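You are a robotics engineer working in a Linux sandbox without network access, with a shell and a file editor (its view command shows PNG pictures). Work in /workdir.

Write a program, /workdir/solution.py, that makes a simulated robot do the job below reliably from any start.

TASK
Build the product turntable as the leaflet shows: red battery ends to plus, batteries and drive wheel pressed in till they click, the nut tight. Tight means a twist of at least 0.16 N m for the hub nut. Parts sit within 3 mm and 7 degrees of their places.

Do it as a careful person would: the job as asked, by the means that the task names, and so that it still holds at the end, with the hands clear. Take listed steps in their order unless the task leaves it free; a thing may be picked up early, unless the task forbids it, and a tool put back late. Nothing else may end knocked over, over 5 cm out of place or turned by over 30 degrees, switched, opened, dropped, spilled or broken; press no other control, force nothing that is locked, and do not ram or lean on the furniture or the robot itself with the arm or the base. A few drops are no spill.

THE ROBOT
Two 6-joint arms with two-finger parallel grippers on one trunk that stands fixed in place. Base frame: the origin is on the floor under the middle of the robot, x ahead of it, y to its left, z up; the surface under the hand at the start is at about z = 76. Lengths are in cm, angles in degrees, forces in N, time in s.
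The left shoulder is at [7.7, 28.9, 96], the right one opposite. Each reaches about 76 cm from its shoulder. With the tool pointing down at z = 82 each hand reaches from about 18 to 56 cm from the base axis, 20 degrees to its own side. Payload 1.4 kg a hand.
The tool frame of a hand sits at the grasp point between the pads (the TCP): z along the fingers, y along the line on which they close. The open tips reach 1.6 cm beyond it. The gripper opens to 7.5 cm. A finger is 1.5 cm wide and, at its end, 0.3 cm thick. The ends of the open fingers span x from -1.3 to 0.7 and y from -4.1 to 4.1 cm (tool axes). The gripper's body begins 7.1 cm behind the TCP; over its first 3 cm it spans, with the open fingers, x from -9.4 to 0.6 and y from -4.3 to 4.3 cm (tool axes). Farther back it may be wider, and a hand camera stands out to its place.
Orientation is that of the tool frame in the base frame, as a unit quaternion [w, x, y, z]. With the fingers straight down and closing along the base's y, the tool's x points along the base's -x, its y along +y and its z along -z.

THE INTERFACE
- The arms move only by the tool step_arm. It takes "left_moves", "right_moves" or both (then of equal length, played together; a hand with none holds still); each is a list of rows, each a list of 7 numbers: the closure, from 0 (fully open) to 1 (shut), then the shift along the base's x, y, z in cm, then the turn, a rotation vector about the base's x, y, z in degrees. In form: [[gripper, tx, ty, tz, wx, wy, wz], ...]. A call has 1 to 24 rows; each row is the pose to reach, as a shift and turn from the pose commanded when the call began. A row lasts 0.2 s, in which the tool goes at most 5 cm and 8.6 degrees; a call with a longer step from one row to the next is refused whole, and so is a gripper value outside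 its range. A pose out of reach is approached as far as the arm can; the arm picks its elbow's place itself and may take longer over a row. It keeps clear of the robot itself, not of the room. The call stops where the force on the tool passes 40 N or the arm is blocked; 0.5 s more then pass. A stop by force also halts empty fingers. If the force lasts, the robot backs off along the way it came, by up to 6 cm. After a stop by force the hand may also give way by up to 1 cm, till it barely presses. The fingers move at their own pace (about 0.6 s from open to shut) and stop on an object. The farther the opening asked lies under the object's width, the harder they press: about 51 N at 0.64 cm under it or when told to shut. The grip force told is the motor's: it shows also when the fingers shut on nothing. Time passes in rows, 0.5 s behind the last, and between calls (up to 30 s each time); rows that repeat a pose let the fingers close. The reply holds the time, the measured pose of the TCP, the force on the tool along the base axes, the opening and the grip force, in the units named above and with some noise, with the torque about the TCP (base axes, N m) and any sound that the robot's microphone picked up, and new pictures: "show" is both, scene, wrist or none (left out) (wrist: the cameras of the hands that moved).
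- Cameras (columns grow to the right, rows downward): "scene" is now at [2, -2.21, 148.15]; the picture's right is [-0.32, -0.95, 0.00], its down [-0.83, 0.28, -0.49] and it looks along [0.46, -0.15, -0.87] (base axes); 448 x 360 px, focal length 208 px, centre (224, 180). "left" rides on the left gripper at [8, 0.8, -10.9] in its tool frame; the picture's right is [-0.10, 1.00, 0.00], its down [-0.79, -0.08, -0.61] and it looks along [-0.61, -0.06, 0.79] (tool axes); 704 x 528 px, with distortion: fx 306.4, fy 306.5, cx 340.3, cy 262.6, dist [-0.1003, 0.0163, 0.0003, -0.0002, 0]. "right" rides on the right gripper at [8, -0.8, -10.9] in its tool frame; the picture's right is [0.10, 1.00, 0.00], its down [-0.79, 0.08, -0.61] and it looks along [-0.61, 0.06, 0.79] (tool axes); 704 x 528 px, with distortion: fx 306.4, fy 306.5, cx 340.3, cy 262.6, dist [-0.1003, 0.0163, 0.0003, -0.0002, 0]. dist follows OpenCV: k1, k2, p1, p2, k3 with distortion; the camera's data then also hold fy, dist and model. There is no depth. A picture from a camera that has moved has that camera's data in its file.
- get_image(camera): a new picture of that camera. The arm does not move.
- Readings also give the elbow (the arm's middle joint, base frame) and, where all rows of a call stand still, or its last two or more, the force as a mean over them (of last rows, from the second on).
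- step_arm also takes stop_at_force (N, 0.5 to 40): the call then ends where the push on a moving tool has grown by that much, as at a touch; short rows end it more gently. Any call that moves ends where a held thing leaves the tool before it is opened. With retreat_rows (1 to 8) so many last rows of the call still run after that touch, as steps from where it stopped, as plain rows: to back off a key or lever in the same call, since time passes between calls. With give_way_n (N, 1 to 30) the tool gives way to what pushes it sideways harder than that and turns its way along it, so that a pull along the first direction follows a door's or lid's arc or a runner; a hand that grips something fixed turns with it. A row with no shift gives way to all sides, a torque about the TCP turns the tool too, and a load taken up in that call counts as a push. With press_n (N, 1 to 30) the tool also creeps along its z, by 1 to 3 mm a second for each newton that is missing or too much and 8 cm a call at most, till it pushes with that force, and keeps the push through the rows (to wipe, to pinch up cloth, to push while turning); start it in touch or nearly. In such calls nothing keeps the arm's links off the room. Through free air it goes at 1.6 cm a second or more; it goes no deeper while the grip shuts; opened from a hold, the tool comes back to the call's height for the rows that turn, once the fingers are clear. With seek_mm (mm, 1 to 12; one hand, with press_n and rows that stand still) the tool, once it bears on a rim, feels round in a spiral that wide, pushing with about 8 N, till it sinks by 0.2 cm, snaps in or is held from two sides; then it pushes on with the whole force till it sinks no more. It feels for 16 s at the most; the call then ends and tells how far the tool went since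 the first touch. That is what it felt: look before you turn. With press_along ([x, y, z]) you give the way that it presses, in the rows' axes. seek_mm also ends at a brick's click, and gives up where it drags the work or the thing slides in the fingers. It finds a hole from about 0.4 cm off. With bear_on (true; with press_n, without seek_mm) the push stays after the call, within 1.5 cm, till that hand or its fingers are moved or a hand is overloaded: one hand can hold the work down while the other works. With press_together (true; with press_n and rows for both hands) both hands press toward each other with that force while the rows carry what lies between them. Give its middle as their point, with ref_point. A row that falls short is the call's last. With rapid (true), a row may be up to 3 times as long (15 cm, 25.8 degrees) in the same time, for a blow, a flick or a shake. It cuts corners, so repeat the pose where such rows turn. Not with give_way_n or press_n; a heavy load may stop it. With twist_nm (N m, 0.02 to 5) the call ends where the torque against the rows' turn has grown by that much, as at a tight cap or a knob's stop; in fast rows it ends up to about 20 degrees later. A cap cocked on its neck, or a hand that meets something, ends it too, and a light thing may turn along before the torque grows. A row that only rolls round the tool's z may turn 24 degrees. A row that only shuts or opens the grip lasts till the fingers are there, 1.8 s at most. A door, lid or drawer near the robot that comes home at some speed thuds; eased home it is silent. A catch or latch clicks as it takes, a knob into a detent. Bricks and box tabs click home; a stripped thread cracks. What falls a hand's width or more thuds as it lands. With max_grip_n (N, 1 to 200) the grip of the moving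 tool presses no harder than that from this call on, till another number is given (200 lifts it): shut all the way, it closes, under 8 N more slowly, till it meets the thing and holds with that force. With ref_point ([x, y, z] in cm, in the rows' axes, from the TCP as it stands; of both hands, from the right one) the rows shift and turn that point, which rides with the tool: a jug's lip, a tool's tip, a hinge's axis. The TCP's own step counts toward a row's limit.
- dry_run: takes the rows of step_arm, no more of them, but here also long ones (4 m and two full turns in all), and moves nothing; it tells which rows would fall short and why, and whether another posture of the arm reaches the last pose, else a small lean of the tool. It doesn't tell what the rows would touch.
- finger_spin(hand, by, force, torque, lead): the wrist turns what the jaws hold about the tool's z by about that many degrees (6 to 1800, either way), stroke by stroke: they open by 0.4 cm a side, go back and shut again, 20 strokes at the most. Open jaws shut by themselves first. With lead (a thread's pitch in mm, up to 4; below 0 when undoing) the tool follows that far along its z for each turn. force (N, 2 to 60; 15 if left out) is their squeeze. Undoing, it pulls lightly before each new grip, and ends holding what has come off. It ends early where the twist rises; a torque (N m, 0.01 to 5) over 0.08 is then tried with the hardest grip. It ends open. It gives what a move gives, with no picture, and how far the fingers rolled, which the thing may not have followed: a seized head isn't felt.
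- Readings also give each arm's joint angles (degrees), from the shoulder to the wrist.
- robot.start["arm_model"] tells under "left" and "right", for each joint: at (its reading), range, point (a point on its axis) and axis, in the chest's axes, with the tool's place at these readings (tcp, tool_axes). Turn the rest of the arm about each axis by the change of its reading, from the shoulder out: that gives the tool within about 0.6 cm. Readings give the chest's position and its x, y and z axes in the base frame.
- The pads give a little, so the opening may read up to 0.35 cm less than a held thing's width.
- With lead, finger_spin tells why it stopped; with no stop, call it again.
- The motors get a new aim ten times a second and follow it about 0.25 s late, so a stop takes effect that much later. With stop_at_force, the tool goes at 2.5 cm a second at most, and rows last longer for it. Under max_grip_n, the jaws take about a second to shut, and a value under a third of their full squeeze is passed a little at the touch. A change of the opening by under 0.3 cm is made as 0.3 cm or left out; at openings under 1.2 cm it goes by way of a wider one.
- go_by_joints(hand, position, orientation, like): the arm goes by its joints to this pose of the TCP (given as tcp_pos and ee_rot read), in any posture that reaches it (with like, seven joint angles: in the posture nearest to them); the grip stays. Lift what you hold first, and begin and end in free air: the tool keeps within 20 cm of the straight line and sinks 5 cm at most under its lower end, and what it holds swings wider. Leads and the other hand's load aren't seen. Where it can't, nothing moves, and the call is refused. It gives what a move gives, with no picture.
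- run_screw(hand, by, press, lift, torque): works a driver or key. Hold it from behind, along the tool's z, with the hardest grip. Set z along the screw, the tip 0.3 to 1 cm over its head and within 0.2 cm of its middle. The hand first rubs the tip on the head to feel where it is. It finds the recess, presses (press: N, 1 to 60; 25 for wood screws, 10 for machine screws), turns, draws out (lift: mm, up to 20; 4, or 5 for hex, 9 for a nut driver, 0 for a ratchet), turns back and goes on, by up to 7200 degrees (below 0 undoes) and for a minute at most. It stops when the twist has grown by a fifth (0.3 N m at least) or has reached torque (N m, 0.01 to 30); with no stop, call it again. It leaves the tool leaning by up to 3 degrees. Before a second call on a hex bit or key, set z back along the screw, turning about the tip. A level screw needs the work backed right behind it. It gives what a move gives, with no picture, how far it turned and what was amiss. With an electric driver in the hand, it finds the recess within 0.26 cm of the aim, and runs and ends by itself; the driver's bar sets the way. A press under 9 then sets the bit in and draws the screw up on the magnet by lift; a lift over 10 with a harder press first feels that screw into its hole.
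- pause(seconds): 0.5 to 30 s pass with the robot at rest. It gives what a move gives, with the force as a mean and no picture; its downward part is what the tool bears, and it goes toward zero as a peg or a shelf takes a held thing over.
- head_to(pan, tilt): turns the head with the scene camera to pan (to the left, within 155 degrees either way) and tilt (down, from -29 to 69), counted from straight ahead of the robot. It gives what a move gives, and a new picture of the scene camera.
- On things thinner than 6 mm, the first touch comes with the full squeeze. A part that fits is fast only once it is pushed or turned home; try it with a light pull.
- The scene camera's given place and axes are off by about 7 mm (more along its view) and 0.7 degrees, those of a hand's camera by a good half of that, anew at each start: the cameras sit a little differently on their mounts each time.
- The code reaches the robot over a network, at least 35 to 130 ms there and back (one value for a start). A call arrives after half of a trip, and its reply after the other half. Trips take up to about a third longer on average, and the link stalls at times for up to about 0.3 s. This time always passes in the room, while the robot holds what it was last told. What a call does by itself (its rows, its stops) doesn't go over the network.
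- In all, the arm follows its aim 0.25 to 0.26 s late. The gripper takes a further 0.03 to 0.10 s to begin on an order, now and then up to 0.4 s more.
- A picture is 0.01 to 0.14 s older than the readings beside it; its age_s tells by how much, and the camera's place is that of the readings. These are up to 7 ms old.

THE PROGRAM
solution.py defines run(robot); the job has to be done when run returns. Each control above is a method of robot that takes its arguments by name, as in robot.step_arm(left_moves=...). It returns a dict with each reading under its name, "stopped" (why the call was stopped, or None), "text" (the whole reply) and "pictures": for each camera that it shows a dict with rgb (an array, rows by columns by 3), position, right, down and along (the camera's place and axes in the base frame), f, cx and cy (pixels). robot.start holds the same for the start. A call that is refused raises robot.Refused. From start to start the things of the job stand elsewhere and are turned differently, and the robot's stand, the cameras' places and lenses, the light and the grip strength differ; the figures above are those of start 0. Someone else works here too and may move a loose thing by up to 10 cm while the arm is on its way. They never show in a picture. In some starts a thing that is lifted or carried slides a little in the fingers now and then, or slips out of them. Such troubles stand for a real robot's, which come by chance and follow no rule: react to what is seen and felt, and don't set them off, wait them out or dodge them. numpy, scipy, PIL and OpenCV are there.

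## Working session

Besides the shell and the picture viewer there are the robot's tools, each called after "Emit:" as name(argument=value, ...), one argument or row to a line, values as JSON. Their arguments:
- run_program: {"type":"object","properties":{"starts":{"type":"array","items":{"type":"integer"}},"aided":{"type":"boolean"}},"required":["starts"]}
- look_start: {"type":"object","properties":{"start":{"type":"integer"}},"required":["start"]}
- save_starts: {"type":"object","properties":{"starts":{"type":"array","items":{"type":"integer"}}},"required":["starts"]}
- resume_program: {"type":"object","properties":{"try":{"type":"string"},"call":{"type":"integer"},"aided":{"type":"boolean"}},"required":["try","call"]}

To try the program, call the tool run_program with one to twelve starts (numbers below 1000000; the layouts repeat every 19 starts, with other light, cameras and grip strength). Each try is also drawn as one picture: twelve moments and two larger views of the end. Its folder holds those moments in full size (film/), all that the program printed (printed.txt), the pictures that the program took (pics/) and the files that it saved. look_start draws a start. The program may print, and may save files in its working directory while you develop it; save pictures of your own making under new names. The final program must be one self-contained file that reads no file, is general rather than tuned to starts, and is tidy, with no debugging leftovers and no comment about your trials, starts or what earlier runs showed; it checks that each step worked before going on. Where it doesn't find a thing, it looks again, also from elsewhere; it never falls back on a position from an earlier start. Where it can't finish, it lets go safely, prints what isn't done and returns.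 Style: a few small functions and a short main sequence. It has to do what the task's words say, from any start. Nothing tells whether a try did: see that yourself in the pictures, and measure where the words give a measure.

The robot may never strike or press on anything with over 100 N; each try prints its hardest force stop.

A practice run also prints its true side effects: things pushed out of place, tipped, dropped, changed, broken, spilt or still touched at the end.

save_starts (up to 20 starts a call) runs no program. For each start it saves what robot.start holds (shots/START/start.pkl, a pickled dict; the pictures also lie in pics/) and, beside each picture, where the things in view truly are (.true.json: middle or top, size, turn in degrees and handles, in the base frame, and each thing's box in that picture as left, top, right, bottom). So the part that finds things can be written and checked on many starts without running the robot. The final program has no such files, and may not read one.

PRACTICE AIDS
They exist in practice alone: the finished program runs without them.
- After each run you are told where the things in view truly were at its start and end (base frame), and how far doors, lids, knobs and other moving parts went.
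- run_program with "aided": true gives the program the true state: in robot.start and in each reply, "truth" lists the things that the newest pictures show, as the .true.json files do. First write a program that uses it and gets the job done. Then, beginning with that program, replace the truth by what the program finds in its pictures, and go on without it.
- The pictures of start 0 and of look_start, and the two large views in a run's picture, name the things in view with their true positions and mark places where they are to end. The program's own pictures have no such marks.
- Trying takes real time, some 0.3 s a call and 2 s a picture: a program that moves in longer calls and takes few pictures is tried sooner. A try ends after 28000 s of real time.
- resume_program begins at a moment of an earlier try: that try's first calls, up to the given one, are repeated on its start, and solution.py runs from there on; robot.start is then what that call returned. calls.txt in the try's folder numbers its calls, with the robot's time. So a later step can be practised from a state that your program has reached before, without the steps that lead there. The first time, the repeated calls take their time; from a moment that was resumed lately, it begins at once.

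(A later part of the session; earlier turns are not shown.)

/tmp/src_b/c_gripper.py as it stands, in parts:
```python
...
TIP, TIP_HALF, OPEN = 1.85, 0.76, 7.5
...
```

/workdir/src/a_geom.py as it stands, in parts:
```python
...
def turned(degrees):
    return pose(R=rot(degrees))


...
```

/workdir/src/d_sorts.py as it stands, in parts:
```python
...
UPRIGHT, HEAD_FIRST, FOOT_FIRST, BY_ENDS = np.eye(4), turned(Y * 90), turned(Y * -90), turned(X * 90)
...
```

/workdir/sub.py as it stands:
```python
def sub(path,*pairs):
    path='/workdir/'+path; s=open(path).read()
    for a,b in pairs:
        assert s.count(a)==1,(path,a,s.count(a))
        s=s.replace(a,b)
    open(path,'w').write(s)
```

```bash
cd /workdir && ls && cat ex.py && wc -c src/*.py && cat src/d_sorts.py
```

```text
an1.py
an2.py
an3.py
an4.py
b1.py
ba0.py
bs.py
c1.py
cal1.py
cf.py
ch.py
db1.py
db2.py
dev.py
ds.py
ds30.py
dv.py
e30.py
end.py
ev.py
ex.py
fitbase.py
fitfinger.py
h1.py
h2.py
h3.py
h4.py
h5.py
h6.py
h7.py
h8.py
hov.py
in1.py
k1.py
lg.sh
lib0.py
lib1.py
m30.py
m49.py
mk.sh
mkhov.py
mkj.py
mont.py
old
pics
pj.py
pj2.py
pj3.py
pj4.py
pk.py
pk2.py
pr.py
pv.py
rect.py
resume_ex.py
rp.py
runs
shots
sim1.py
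solution.py
src
start0
sub.py
t1.py
t10.py
t11.py
t12.py
t13.py
t14.py
t15.py
t16.py
t17.py
t18.py
t19.py
t2.py
t20.py
t21.py
t22.py
t23.py
t24.py
t25.py
t26.py
t27.py
t28.py
t29.py
t3.py
t30.py
t31.py
t32.py
t33.py
t34.py
t35.py
t36.py
t4.py
t40.py
t41.py
t5.py
t50.py
t51.py
t6.py
t60.py
t61.py
t62.py
t63.py
t64.py
t65.py
t66.py
t67.py
t68.py
t7.py
t8.py
t9.py
truth.py
v
z1.py
z2.py
z3.py
z4.py
z5.py
def resume_state(robot, run, tag, call):
    import re
    d='/workdir/runs/'+run; b=load_state(robot,f'{d}/state_{tag}.pkl')
    first=int(re.findall(rf'STATE {tag} call (\d+)',open(d+'/log.txt').read())[0]); rec=[]
    with open(d+'/calls.pkl','rb') as f:
        while len(rec)<=call:
            r=pickle.load(f)
            if 'refused' not in r[2]: rec.append(r)
    for k,a,o in rec[first+1:call+1]:
        for arm in b.arms:
            if arm.side+'_tcp_pos' in o: arm.note(o)
            if arm.side+'_moves' in a:
                row=a[arm.side+'_moves'][-1]; T=arm.chain.forward(arm.aim)
                arm.aim=arm.chain.inverse(pose(T[:3,3]+row[1:4],rot(row[4:])@T[:3,:3])); arm.closure=row[0]
            if o.get('stopped'): arm.aim=arm.q
    return b
def go_on(bench,first):
    try:
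        for seat in SEATS[first:]:
            fit_next(bench,seat)
            if seat.kind is NUTS: tighten(bench,seat)
        print('The turntable is built.')
    except Trouble as t: print('Stopped:',t)
    for arm in bench.arms: free_hand(arm)
_ptc=Arm.press_till_click
def ptc(self,point,most):
    if self.closure==1:
        log('skipped press'); self.relax(); return False
    return _ptc(self,point,most)
Arm.press_till_click=ptc
Doubt.not_in=lambda self:None
def _run(robot):
    import re
    s=int(os.getcwd().split('start')[-1]); b=resume_state(robot,f'048_start{s}',0,int(re.findall(r'STATE 0 call (\d+)',open(f'/workdir/runs/048_start{s}/log.txt').read())[0]))
    try:
        for seat in SEATS[:4 if s in (154,) else 2]: fit_next(b,seat)
    except Trouble as t: print('Stopped',t)
    for arm in b.arms: free_hand(arm)
 2056 src/a_geom.py
 9489 src/b_view.py
 3163 src/c_chain.py
 2662 src/c_gripper.py
 8728 src/d_models.py
 5058 src/d_sorts.py
 9502 src/e_find.py
12169 src/f_arm.py
 3077 src/g_calibrate.py
10048 src/h_bench.py
 4240 src/i_plan.py
14430 src/j_handle.py
 3927 src/k_nut.py
 2699 src/z_main.py
91248 total


# ---------------------------------------------------------------- how each kind of part is found, held and fitted

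# The patch of colour by which a part is first noticed: where it lies along the part's axis and over the table, and how far off it may lead.
Mark = namedtuple("Mark", "colour radius offset height slide least candidates")
Grip = namedtuple("Grip", "T width side cost")
# postures: the ways that its axis may point as it lies about. rests: those in which it may be let go; from a leaning one it tips over.
Kind = namedtuple("Kind", "name shape mark postures grips rests reversible squeeze", defaults=[200])
# funnel: pairs of how far a part misses its seat and how high over it it is held up then. press: the most N that a click takes.
# side: the only side by which it can be held in there. doubt: how far off it may be seen, across and along the camera's ray.
Seat = namedtuple("Seat", "kind T funnel press side doubt", defaults=[0, None, (0.08, 0.22)])
UPRIGHT, HEAD_FIRST, FOOT_FIRST, BY_ENDS = np.eye(4), turned(Y * 90), turned(Y * -90), turned(X * 90)


def grips(side, width, depth, leans, shifts=(0,), cost=0):
    """Tool poses in a part's axes that come from one side, with the fingertips' lowest corner depth beyond the part's middle."""
    found = []
    for lean in sorted({sign * lean for lean in leans for sign in (1, -1)}):
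        R, sign = rot(Y * lean) @ DOWN, -1 if lean > 0 else 1
        corner = X * sign * -max(0.3, TIP_HALF - abs(lean) / 60) - Z * depth
        for shift in shifts:
            found.append(Grip(side @ pose(corner + X * shift - R @ [sign * TIP_HALF, 0, TIP], R), width, side, cost + abs(shift)))
    return found


def flat(step, circle=360):
    return [heading(turn) for turn in range(0, circle, step)]


def leaning(degrees, step):
    return [rot(Z * turn) @ rot(Y * degrees) @ Z for turn in range(0, 360, step)]


BATTERIES = Kind("battery", BATTERY, Mark(RED, 0.7, 1.7, 0.7, 0.5, 0.08, 6), flat(15),
                 [g for side in (HEAD_FIRST, FOOT_FIRST) for g in grips(side, 1.4, 0.42, (0, 10, 20, 30, 38, 45, 51), (0, 0.4, -0.4))]
                 + [g for skew in (0, 13, -13, 26, -26) for g in grips(BY_ENDS @ turned(Z * skew), 5.1, 0.42, (0, 38, 45, 51), cost=2 + abs(skew) / 8)],
                 flat(30), False)
MOTORS = Kind("motor", MOTOR, Mark(GOLD, 0.6, 0.55, 1.2, 1.4, 0.08, 8), [Z] + leaning(28, 60) + flat(24),
              grips(UPRIGHT, 2.5, -0.15, (0, 12, 24, 35)) + grips(UPRIGHT, 2.5, 0.4, (0, 12, 24, 35))
              + [g for side in (HEAD_FIRST, FOOT_FIRST) for g in grips(side, 2.5, 0.6, (0, 12, 24, 35))],
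              [Z] + leaning(20, 45) + flat(45), False)
WHEELS = Kind("drive wheel", WHEEL, Mark(RED, 1.4, 0, 0.55, 0.8, 0.06, 5), [Z], grips(UPRIGHT, 2.7, 0.3, (0, 8, 16, 24, 32)), [Z], True)
ROLLERS = Kind("roller", ROLLER, Mark(YELLOW, 1.0, 0, 1.0, 0.5, 0.08, 7), [Z] + flat(20, 180),
               grips(BY_ENDS, 1.8, 0.15, (0, 18, 34)) + grips(UPRIGHT, 2.0, 0.45, (0, 12, 24, 35, 44, 51), cost=1)
               + grips(HEAD_FIRST, 2.0, 0.55, (0, 12, 24, 35), cost=1), flat(30, 180) + leaning(70, 30), True)
PLATTERS = Kind("platter", PLATTER, Mark(WHITE, 8.5, 0, 1.45, 4, 0.08, 2), [Z], grips(UPRIGHT, 4.4, -0.25, (0, 8, 16, 24, 32)), [Z], False)
NUTS = Kind("hub nut", NUT, Mark(DARK, 0.42, 0.75, 1.4, 0.8, 0.14, 14), [Z, -Z] + leaning(34, 45) + flat(30),
            grips(UPRIGHT, 2.95, 0.55, (0, 8, 16, 24, 32, 40, 48)) + grips(turned(X * 180), 2.95, 0.55, (0, 20, 38, 50)), [Z] + leaning(20, 45) + flat(45), False)
PLINTHS = Kind("plinth", PLINTH, Mark(TEAL, 2.7, 0, 2.15, 2.5, 0.08, 3), [Z, -Z] + flat(30),
               grips(UPRIGHT, 5.4, 0.5, (0, 10, 20, 30, 38, 45, 51, 57, 63))
               + [g for side in (HEAD_FIRST, FOOT_FIRST) for g in grips(side, 5.4, 0.7, (0, 20, 38, 50), cost=1)],
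               [Z] + leaning(20, 45) + flat(45), False, 35)
# The parts in the order in which they are told apart: the plainest to see first.
PARTS = [PLATTERS, PLINTHS, WHEELS, BATTERIES, BATTERIES, ROLLERS, ROLLERS, ROLLERS, MOTORS, NUTS]
# The leaflet's steps.
SEATS = [*(Seat(BATTERIES, bay @ pose(Z * 1.95, rot(Y * 90)), [(0.13, 0.45), (0.16, 1.15)], press=20) for bay in BAYS),
         Seat(MOTORS, pose(MOTOR_RING + Z * 1.8), [(0.13, 0), (0.15, 0.87)]),
         Seat(WHEELS, pose(MOTOR_RING + Z * 3.7), [(0.16, 0.1), (0.2, 0.8), (0.35, 0.95)], press=28),
         *(Seat(ROLLERS, pocket @ pose(Z * 3.4, rot(Y * 90)), [(0.22, 0.05), (0.25, 0.55)], side=BY_ENDS) for pocket in POCKETS),
         Seat(PLATTERS, pose(Z * 4.9), [(0.07, 0), (0.09, 2.15), (0.3, 2.15), (0.38, 3.55)], doubt=(0.18, 0.22)),
         Seat(NUTS, pose(Z * 8.0), [(0.14, 0), (0.17, 0.67)], doubt=(0.08, 0.45)),
         Seat(PLINTHS, pose(Z * 7.02), [(0.16, 0), (0.2, 1.48), (0.8, 1.48), (0.9, 3.2)])]


class Part:
    def __init__(self, kind):
        self.kind, self.shape, self.pose = kind, kind.shape, None
        self.failures = np.zeros(2 * len(kind.grips))  # for each arm and grip

    def points(self):
        return apply(self.pose, self.shape.points)
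```

```bash
cd /workdir && cat src/i_plan.py && cat t68.py
```

```text
# ---------------------------------------------------------------- choosing arm and grip

ROOM, LEAST_ROOM = 1.2, 0.6  # how much wider than a part the fingers open to take it and to let it go
RELAY = 6  # the cost of setting a part down on the way
Holds = namedtuple("Holds", "costs poses")
Carry = namedtuple("Carry", "arm grip way start end to_seat")


def alike(kind, T):
    """The poses in which a part looks as it does at T."""
    up = T[2, :3]
    T = T @ turned(Z * np.degrees(np.arctan2(up[1], up[0])))
    return np.array([T @ turned(X * flip) @ turned(Z * turn) for flip in (0, 180)[:1 + kind.reversible] for turn in range(0, 360, 10)])


def holds(arms, kind, T, obstacles, room, lift=3, shuffle=0, sight=0.15):
    """For each arm and grip: the lowest cost of holding a part at T that way, and the part's pose for it.
    shuffle lets other holds get a turn; sight is how much it counts that the camera looks down steeply."""
    poses, floor = alike(kind, T), T[2, 3] - kind.shape.resting_height(T[:3, 2])
    costs = np.array([arm.costs(poses @ grip.T, obstacles, floor, grip.width, grip.width + room, lift) + grip.cost / 2
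                      + sight * (np.maximum(angle((poses @ grip.T @ arm.mount - poses)[:, :3, 3], Z) - 42, 0) / 10) ** 2
                      for arm in arms for grip in kind.grips])
    costs += min(shuffle, 2.5) * (RANDOM.random((len(costs), 1)) + np.cos(np.linspace(0, 4 * np.pi, len(poses)) + RANDOM.uniform(0, 7)) / 2)
    return Holds(costs.min(1), poses[costs.argmin(1)])


def easiest_part(bench, kind, shuffle):
    """The part of this kind that is easiest to take; first of all one that has been left in the base."""
    def cost(part):
        if part.pose is None:
            return np.inf
        return min(99, holds(bench.arms, kind, part.pose, bench.obstacles(part), ROOM, 3, shuffle).costs.min()) - 100 * bench.on_base(part.pose)

    return min((part for part in bench.loose if part.kind is kind), key=cost)


def relays(bench, part, fitting):
    """For each way of resting a part on the board: its holds as it is set down, and the cost from there to its seat."""
    kind, obstacles, setting, taking = part.kind, bench.obstacles(part), [], []
    for place in bench.resting_places(part):
        for axis in kind.rests:
            settled = Z if axis[2] > 0.7 else unit(axis * [1, 1, 0])
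            let_go, lying = (along(place + Z * kind.shape.resting_height(a), a) for a in (axis, settled))
            setting.append(holds(bench.arms, kind, let_go, obstacles, LEAST_ROOM))
            taking.append(holds(bench.arms, kind, lying, obstacles, ROOM).costs + RELAY + angle(axis, settled) / 15)
    direct = [(costs + fitting.costs).min() for costs in taking]
    return [(here, min(rest, *((costs + there.costs).min() + more for there, more in zip(setting, direct))))
            for here, costs, rest in zip(setting, taking, direct)]


def plan(bench, part, seat, shuffle):
    """The first carry on the easiest way of a part to its seat, which may lead over resting places."""
    kind, obstacles = part.kind, bench.obstacles(part)
    taking = holds(bench.arms, kind, part.pose, obstacles, ROOM, 3, shuffle)
    taking.costs[:] += part.failures ** 2
    fitting = holds(bench.arms, kind, bench.product.pose @ seat.T, obstacles, LEAST_ROOM, seat.funnel[-1][1] + 1.1, shuffle, 1)
    fitting.costs[[seat.side is not None and grip.side is not seat.side for grip in kind.grips] * 2] = np.inf
    ends = [(fitting, 0)]
    if (taking.costs + fitting.costs).min() > RELAY + 2:
        ends += relays(bench, part, fitting)
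    costs = np.array([taking.costs + end.costs + rest for end, rest in ends])
    if not np.isfinite(costs.min()):
        raise Trouble(f"no arm can take the {kind.name} to its place")
    to, way = np.unravel_index(costs.argmin(), costs.shape)
    arm, grip = divmod(way, len(kind.grips))
    log('plan', kind.name, 'to', to, bench.arms[arm].side, 'grip', grip, 'take %.1f end %.1f total %.1f direct %.1f' % (taking.costs[way], ends[to][0].costs[way], costs.min(), costs[0].min()), ends[to][0].poses[way][:3, 3], ends[to][0].poses[way][:3, 2])
    return Carry(bench.arms[arm], kind.grips[grip], way, taking.poses[way], ends[to][0].poses[way], to == 0)
from dv import *
S=source(); Z=S.Z; X=S.X
def grips(side,width,depth,leans,least,cost):
    found=[]
    for lean in sorted({s*l for l in leans for s in (1,-1)}):
        R,sign=S.rot(S.Y*lean)@S.DOWN,-1 if lean>0 else 1
        corner=X*sign*-max(least,S.TIP_HALF-abs(lean)/60)-Z*depth
        found.append(S.Grip(side@S.pose(corner-R@[sign*S.TIP_HALF,0,S.TIP],R),width,side,cost))
    return found

def fam(skews,leans,least,c): return [g for k in skews for g in grips(S.BY_ENDS@S.turned(Z*k),5.1,.42,leans,least,c+2+abs(k)/8) if g.T is not None]
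sets={'old':fam((13,26),(45,51),.3,0),'c16/50':fam((16,),(50,),0,0),'c17/50':fam((17,),(50,),0,0),'c16/51':fam((16,),(51,),0,0),'c18/49':fam((18,),(49,),0,0),'s16/50':fam((16,),(50,),.3,0),'s16/51':fam((16,),(51,),.3,0),'s17/49':fam((17,),(49,),.3,0),'c13,18/49,51':fam((13,18),(49,51),0,0)}
rng=np.random.default_rng(0); res={k:[] for k in sets}
for d,p in (('036_start86',[68.5,4,77.8]),('037_start105',[68.8,4.1,77.8]),('039_start124',[68.5,3.9,77.8]),('046_start143',[68.9,3.9,77.8]),('048_start162',[68.55,3.9,77.8])):
    b=S.load_state(None,f'runs/{d}/state_1.pkl'); part=[q for q in b.loose if q.kind is S.BATTERIES][0]
    for _ in range(20):
        T=S.along(p+rng.normal(0,[.25,.2,.12]),S.heading(30.5+rng.normal(0,1.2))+Z*rng.normal(0,.015))
        for k,G in sets.items(): res[k].append(S.holds(b.arms[:1],S.BATTERIES._replace(grips=G),T,b.obstacles(part),S.ROOM).costs.min())
for k,v in res.items(): print(k,np.isfinite(v).mean(),np.median(v).round(1))
print('any',np.isfinite(np.min([res['c16/51'],res['s16/50']],0)).mean(),np.isfinite(np.min(list(res.values()),0)).mean())
```

```bash
cd /workdir && : > ex.py && python3 - <<'E'
from sub import sub
sub('src/d_sorts.py',
('''def grips(side, width, depth, leans, shifts=(0,), cost=0):
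    """Tool poses in a part's axes that come from one side, with the fingertips' lowest corner depth beyond the part's middle."""''',
'''def grips(side, width, depth, leans, shifts=(0,), cost=0, short=0.3):
    """Tool poses in a part's axes that come from one side. The fingertips' lowest corner lies depth beyond the part's middle, and at least short beside it."""'''),
('max(0.3, TIP_HALF','max(short, TIP_HALF'),
('''                 + [g for skew in (0, 13, -13, 26, -26) for g in grips(BY_ENDS @ turned(Z * skew), 5.1, 0.42, (0, 38, 45, 51), cost=2 + abs(skew) / 8)],''',
'''                 + [g for skew in (0, 13, -13, 18, -18, 26, -26)
                    for g in grips(BY_ENDS @ turned(Z * skew), 5.1, 0.42, (0, 38, 45, 49, 51), cost=2 + abs(skew) / 8, short=0)]
                 + [g for skew in (16, -16) for g in grips(BY_ENDS @ turned(Z * skew), 5.1, 0.42, (50,), cost=8)],'''))
E
./mk.sh && cat src/j_handle.py src/z_main.py
```

```text
# ---------------------------------------------------------------- taking, carrying and fitting a part

def backed(T, distance):
    return T @ pose(-Z * distance)


class Doubt:
    """A cloud of weighted guesses at how far a held part truly lies from where it is seen, which is mostly along
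    the camera's ray, and at how far the arm drifts aside as it lowers the part."""

    def __init__(self, seat, ray, count=30000):
        errors = RANDOM.normal(0, seat.doubt[0], (count, 3)) + RANDOM.normal(0, seat.doubt[1], (count, 1)) * ray
        self.errors, self.drifts = errors * RANDOM.choice([1, 1, 1, 1, 2], (count, 1)), RANDOM.normal(0, 0.09, (count, 3))
        self.seat, self.weights, self.down = seat, np.ones(count) / count, None

    def best_aim(self):
        aims = -RANDOM.choice(self.errors + self.drifts, 800, p=self.weights) * [1, 1, 0]
        return aims[np.exp(-norm(aims[:, None] - aims, axis=2) ** 2 / 0.04).sum(1).argmax()]

    def weigh(self, misfits):
        self.weights *= np.exp(-0.5 * misfits ** 2) + 0.02
        self.weights /= self.weights.sum()

    def landed(self, aim, place, axis):
        """Learn from the place, counted from its seat, at which the part is seen held up. Returns the chance that it is in.
        A lying part that is caught by one end tips up there."""
        funnel, way = np.array(self.seat.funnel), self.seat.T[:3, 2]
        self.errors += RANDOM.normal(0, 0.015, self.errors.shape)
        places = place + self.errors + RANDOM.normal(0, 0.045, self.errors.shape)
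        misses, heights = places * [1, 1, 0], places[:, 2]
        if way[2] < 0.5:
            lengthwise, slope = misses @ way, axis[2] * np.sign(axis @ way)
            tipped = np.maximum(slope * np.sign(lengthwise), 0) * (abs(lengthwise) > funnel[0, 0])
            misses, heights = (misses + np.outer(lengthwise, way)) / 2, heights + tipped * self.seat.kind.shape.top
            self.weigh((abs(slope) - tipped) / 0.07)
        self.weigh((heights - np.interp(norm(misses, axis=1), *funnel.T)) / 0.11)
        self.weigh(norm((place - aim - self.drifts)[:, :2], axis=1) / 0.12)
        self.down = heights < funnel[0, 1] + min(0.45, (funnel[1, 1] - funnel[0, 1]) / 2)
        return self.weights @ self.down

    def centred_at(self, place):
        self.errors[:, :2] = RANDOM.normal(-place[:2], 0.1, (len(self.errors), 2))

    def not_in(self):
        self.weigh(2.0 * self.down)


class Hand:
    """An arm at work on one part. hold is the part's pose in the tool's axes while it is held."""

    def __init__(self, bench, part, carry):
        self.bench, self.part, self.shape, self.name = bench, part, part.shape, part.kind.name
        self.carry, self.arm, self.grip, self.hold, self.view = carry, carry.arm, carry.grip, None, None
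        self.standoff = TIP + 0.6 - apply(inv(self.grip.T), self.shape.points)[:, 2].min()
        part.pose = carry.start

    def see_part(self):
        """Find the part anew before the open fingers; glare may hide the colours of a shiny one. Returns the tool's pose for taking it."""
        tilt, trust = (0.3, 0.6) if self.shape.shiny else (2, 0)
        T, quality = refit(self.arm.look(), self.shape, self.part.pose, 1.2, [0.3] * 3 + [tilt] * 3, trust)
        log('see_part', round(quality, 2), (T - self.part.pose)[:3, 3], round(angle(T[:3, 2], self.part.pose[:3, 2]), 1))
        if quality < 0.26:
            raise Trouble(f"the {self.name} isn't where it was")
        self.part.pose = T
        return T @ self.grip.T

    def take(self):
        arm, grip = self.arm, self.grip
        arm.other.park()
        arm.travel(backed(self.part.pose @ grip.T, self.standoff + 2), grip.width + ROOM)
        arm.settle(backed(self.see_part(), self.standoff), 0.2)
        goal = self.see_part()
        arm.settle(backed(goal, self.standoff - 0.2), 0.12)
        arm.straight(goal)
        with suppress(Trouble):
            arm.settle(goal, 0.15)
        log('at part', gap(goal, arm.pose), arm.force)
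        if norm(gap(goal, arm.pose)[:3]) > 0.6:
            raise Trouble(f"the fingers don't get round the {self.name}")
        middle = (inv(arm.pose) @ self.part.pose)[:3, 3]
        arm.set_opening(0, max_grip_n=self.part.kind.squeeze)
        log('width', arm.width, grip.width)
        self.check_width()
        self.hold = pose(middle * [1, 0, 1], grip.T[:3, :3].T)
        arm.load = apply(self.hold, self.shape.points)
        arm.straight(moved(arm.pose, Z * 4))
        self.see_hold(arm.look(), least_shift=0)

    def check_width(self):
        if not -0.55 < self.arm.width - self.grip.width < 0.25:
            raise Trouble(f"the {self.name} isn't held as it should be")

    def fit_hold(self, view, expected):
        """The pose of the held part in a picture, and the quality of that fit. Steel mirrors what is around it,
        so a tilt of it has to show plainly. A part that is nearly hidden is taken to be where it is expected."""
        product, closing, shiny = self.bench.product, self.hold[1, :3], self.shape.shiny
        solids = solids_at(self.arm.pose, finger_solids(self.arm.width)) + solids_at(product.pose, product.solids)
        model, ray, fits = self.shape.among(solids_at(inv(expected), solids)).edges, unit((expected - view.T)[:3, 3]), []
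        if len(model(apply(inv(expected), view.T[:3, 3]))) < 18:
            return expected, 1.0
        for tilt, farther in ((0, 0), (0, -0.6), (0, 0.6), (-8, 0), (8, 0), (-18, 0), (18, 0)):
            start = moved(expected @ turned(closing * tilt), ray * farther)
            slack = np.r_[0.1 - 0.05 * abs(closing), (0.5 + 1.5 * abs(closing)) * (0.03 if shiny and not tilt else 1)]
            for guess in [start] + ranked(view, model, [start], 1):
                T, quality = fit_pose([view], model, guess, slack, (4, 3, 2, 2))
                fits.append((T, quality - 0.08 * (guess is not start) - (0.25 if shiny else 0.1) * (tilt != 0) - 0.2 * (farther != 0)))
        return best_of(fits)

    def see_hold(self, view, least_shift=0.15):
        """Find how the part sits in the fingers, and mask it in the view. Its distance from the camera, which a picture
        tells poorly, is kept unless it has shifted."""
        self.check_width()
        tool, gripper, view.hidden = self.arm.pose, view.hidden, np.zeros_like(view.hidden)
        T, quality = self.fit_hold(view, tool @ self.hold)
        log('hold', round(quality, 2), gap(self.hold, inv(tool) @ T), (inv(tool) @ T)[:3, 3])
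        if quality < 0.3:
            raise Trouble(f"the {self.name} has shifted in the fingers")
        shift, ray = (T - tool @ self.hold)[:3, 3], unit((T - view.T)[:3, 3])
        if norm(np.cross(shift, ray)) < least_shift:
            T = moved(T, -ray * (shift @ ray))
        self.hold, self.part.pose, self.view, view.hidden = inv(tool) @ T, T, view, gripper
        view.hide(self.part.points())

    def look_down(self, at_base=True):
        view = self.arm.look()
        self.see_hold(view)
        if at_base and not self.bench.see_base(view):
            raise Trouble("the base isn't where it was")

    def tool_for(self, T):
        """The tool's pose that brings the part to the pose T in the base."""
        return self.bench.product.pose @ T @ inv(self.hold)

    def offset(self, T):
        return (inv(self.bench.product.pose) @ self.part.pose - T)[:3, 3]

    def lookout(self, over):
        """A pose in the free air near this one from which the camera sees the base. The platter hides it from right above."""
        arm, product, view = self.arm, self.bench.product, copy(self.view)

        def shown(T):
            view.T = T @ arm.mount
            return in_picture(view, product.pose, product.bare_edges)[2].mean() + min(arm.chain.room(arm.joints(T)), 4) / 20

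        aside = [over @ pose([x, y, 0]) for x in (-4, -1, 2, 5) for y in (14, -14)] if self.shape is PLATTER else [over]
        return max((moved(T, Z * arm.lift_needed(T)) for T in aside), key=shown)

    def check_hold(self, T):
        arm = self.arm
        cost = arm.costs(self.tool_for(T)[None], self.bench.obstacles(self.part) - Z * 0.6, LEVEL, arm.width, arm.width, least_room=0)[0]
        if not np.isfinite(cost) or norm(gap(inv(self.grip.T), self.hold)[3:]) > 14:
            raise Trouble(f"the {self.name} is held askew")

    def bring(self, T, hover):
        """Carry the part over the pose T in the base."""
        self.arm.travel(self.lookout(self.tool_for(moved(T, Z * hover))))
        self.look_down()
        self.check_hold(T)
        self.arm.travel(self.tool_for(moved(T, Z * (hover + 0.4))))

    def hover(self, T):
        """Hold the part at the pose T in the base, as the hand's camera sees both."""
        self.arm.glide([self.tool_for(T)])
        for _ in range(4):
            self.look_down(at_base=self.shape is not PLATTER)
            miss = gap(self.arm.pose, self.tool_for(T))
            log('miss', self.offset(T), miss[3:], rel_truth(self.name))
            if norm(miss[:3]) > 2:
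                self.arm.travel(self.tool_for(T))
            self.arm.settle(self.tool_for(T), 0.11)
            if norm(miss[:3]) < 0.5 and norm(miss[3:]) < 2.5:
                return
        raise Trouble(f"the {self.name} doesn't come to rest over its place")

    def feel_stud(self, T):
        """Lean the part's hole against the stud from four sides of the pose T. Returns how far from T the middle seems to be.
        The arm bends under the harder push, so that it reads only a share of that."""
        middle = np.zeros(3)
        for way in (X, -X, Y, -Y):
            self.arm.glide([self.tool_for(moved(T, way * 0.7))])
            self.part.pose = self.arm.pose @ self.hold
            middle += abs(way) * self.offset(T) / 2 / 0.72
        log('stud', middle)
        return middle

    def press_from_above(self, most):
        """Let go of the part and press on its top till it clicks. Up there the fingertips clear more of what is around it."""
        arm, point = self.arm, self.part.pose[:3, 3]
        on_top = moved(arm.pose, (self.part.pose @ self.grip.side)[:3, 2])
        self.let_go()
        arm.set_opening(self.grip.width / 2)
        arm.straight(moved(on_top, Z))
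        arm.settle(moved(on_top, Z), 0.12)
        arm.sink(on_top, 1, lowest=-1.6)
        if not arm.press_till_click(point, most):
            raise Trouble(f"the {self.name} doesn't click")

    def feel_in(self, T, seat):
        """Lower the part to the pose T in the base. Where it is held up, lift it and try the likeliest spot; where that is unclear,
        feel the height of the seat's rim for comparison. Returns whether it went in."""
        arm, product, hidden, rim = self.arm, self.bench.product, self.shape is PLATTER, seat.funnel[1][1]
        tool = (T @ inv(self.hold))[:3, :3]
        doubt = Doubt(seat, tool @ unit((self.hold - arm.mount)[:3, 3]))
        height, unclear, vain_presses = seat.funnel[-1][1] + 0.6, False, 0
        for attempt in range(20 if hidden else 10):
            aim = moved(T, unit(tool[:, 1] * [1, 1, 0]) * 0.45 if unclear else doubt.best_aim())
            self.hover(moved(aim, Z * height))
            arm.heard = ""
            arm.sink(self.tool_for(aim), height, lowest=-1.6)
            self.look_down(at_base=not hidden)
            place = self.offset(T)
            chance = doubt.landed((aim - T)[:3, 3], place, self.part.pose[:3, 2] @ product.pose[:3, :3])
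            log('peck', attempt, self.name, 'aim', (aim - T)[:2, 3], 'at', place, 'chance %.2f' % chance, 'err', doubt.weights @ doubt.errors, 'ray', tool @ unit((self.hold - arm.mount)[:3, 3]), rel_truth(self.name))
            if "snap" in arm.heard or (chance > 0.78 and not seat.press):
                return True
            if chance > 0.45 and seat.press:
                if arm.press_till_click(self.part.pose[:3, 3], seat.press):
                    return True
                vain_presses += chance > 0.75
                if vain_presses == 2:
                    self.press_from_above(seat.press)
                    return True
                doubt.not_in()
            height, unclear = max(place[2] + rim * (chance > 0.3), rim - 0.2) + 0.55, chance > 0.3 and not (unclear or seat.press)
            arm.glide([moved(arm.pose, Z * (height - place[2]))])
            self.check_hold(T)
            if hidden and attempt % 6 == 1 and height < seat.funnel[-1][1] - 0.6:
                guess = doubt.best_aim()
                doubt.centred_at(guess + self.feel_stud(moved(T, guess + Z * height)))
        return False

    def fit(self, seat):
        """Take the part to its seat and check it there: by its click, or else by eye."""
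        T = inv(self.bench.product.pose) @ self.carry.end
        self.take()
        for _ in range(2):
            self.bring(T, seat.funnel[-1][1] + 0.6)
            if self.feel_in(T, seat):
                self.let_go()
                if seat.press:
                    return self.bench.add(self.part, T)
                if self.bench.confirm(self.arm, self.part, T):
                    return None
                raise Trouble(f"the {self.name} doesn't sit right")
        raise Trouble(f"the {self.name} doesn't go into its place")

    def set_down(self, T):
        """Lower the part onto the board, where it is to have about the pose T."""
        goal = T @ self.grip.T
        goal = moved(goal, (T - goal @ self.hold)[:3, 3])
        self.arm.travel(moved(goal, Z * 1.5))
        self.check_width()
        self.arm.sink(goal, 1.5, lowest=-2.2)
        self.part.pose = self.arm.pose @ self.hold

    def relay(self):
        self.take()
        self.set_down(self.carry.end)
        self.let_go()
        self.part.failures[:] = 0

    def let_go(self):
        arm, self.hold = self.arm, None
        arm.relax()
        arm.set_opening(max(arm.width + LEAST_ROOM * arm.closure, self.grip.width + LEAST_ROOM))
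        arm.load = NOTHING
        arm.straight(backed(arm.pose, self.standoff + 1))

    def give_up(self):
        """Get the hand free. What it still holds goes back to where it was taken from."""
        self.part.failures[self.carry.way] += 1
        if self.hold is not None:
            self.part.pose = self.arm.pose @ self.hold
            with suppress(Trouble):
                if self.arm.width > 0.5:
                    self.set_down(self.carry.start)
        with suppress(Trouble):
            self.let_go()


# ---------------------------------------------------------------- the job

def fit_next(bench, seat):
    """Get a part into a seat. After a mishap, free the hand, look where things are and try another way."""
    mishaps = 0
    for _ in range(14):
        part, hand = easiest_part(bench, seat.kind, mishaps), None
        try:
            bench.locate(part)
            hand = Hand(bench, part, plan(bench, part, seat, mishaps))
            if hand.carry.to_seat:
                return hand.fit(seat)
            hand.relay()
        except Trouble as trouble:
            print(f"Trying again: {trouble}.")
            mishaps += 1
            if hand:
                hand.give_up()
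            bench.locate_base()
            if hand and norm((part.pose - bench.product.pose @ seat.T)[:2, 3]) < 2:
                part.pose = bench.product.pose @ seat.T
                if not seat.press and bench.confirm(hand.arm, part, seat.T):
                    return None
    raise Trouble(f"the {seat.kind.name} could not be fitted")


def free_hand(arm):
    """Open fingers that are shut, and take the hand away."""
    with suppress(Trouble):
        if arm.closure == 1:
            arm.relax()
            arm.set_opening(arm.width + ROOM)
        arm.park()


def tighten(bench, seat):
    """Tighten the nut that has been put on, and see that it has run down. If it has come off instead, put it on again."""
    wrench = Wrench(bench)
    for _ in range(4):
        try:
            arm = wrench.turn_till_tight()
            if bench.confirm(arm, bench.take_back(NUTS), pose(Z * NUT_HOME)):
                return
            raise Trouble("the hub nut is stiff but not seen down on the hub")
        except Trouble as trouble:
            print(f"Trying again: {trouble}.")
            for arm in bench.arms:
                free_hand(arm)
            bench.locate_base()
            nut, arm = bench.take_back(NUTS), bench.nearest_first(bench.product.pose[:3, 3])[0]
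            if not bench.confirm(arm, nut, wrench.nut()):
                wrench.turns = 0
                if not bench.confirm(arm, nut, seat.T):
                    fit_next(bench, seat)
    raise Trouble("the hub nut could not be tightened")


def run(robot):
    bench, to_do = Bench(robot), list(SEATS)
    try:
        bench.set_up()
        while to_do:
            fit_next(bench, to_do[0])
            if to_do[0].kind is NUTS:
                tighten(bench, to_do[0])
            to_do.pop(0)
        print("The turntable is built.")
    except Trouble as trouble:
        print(f"Stopped: {trouble}. Not done: {', '.join(seat.kind.name for seat in to_do)}.")
    for arm in bench.arms:
        free_hand(arm)
```

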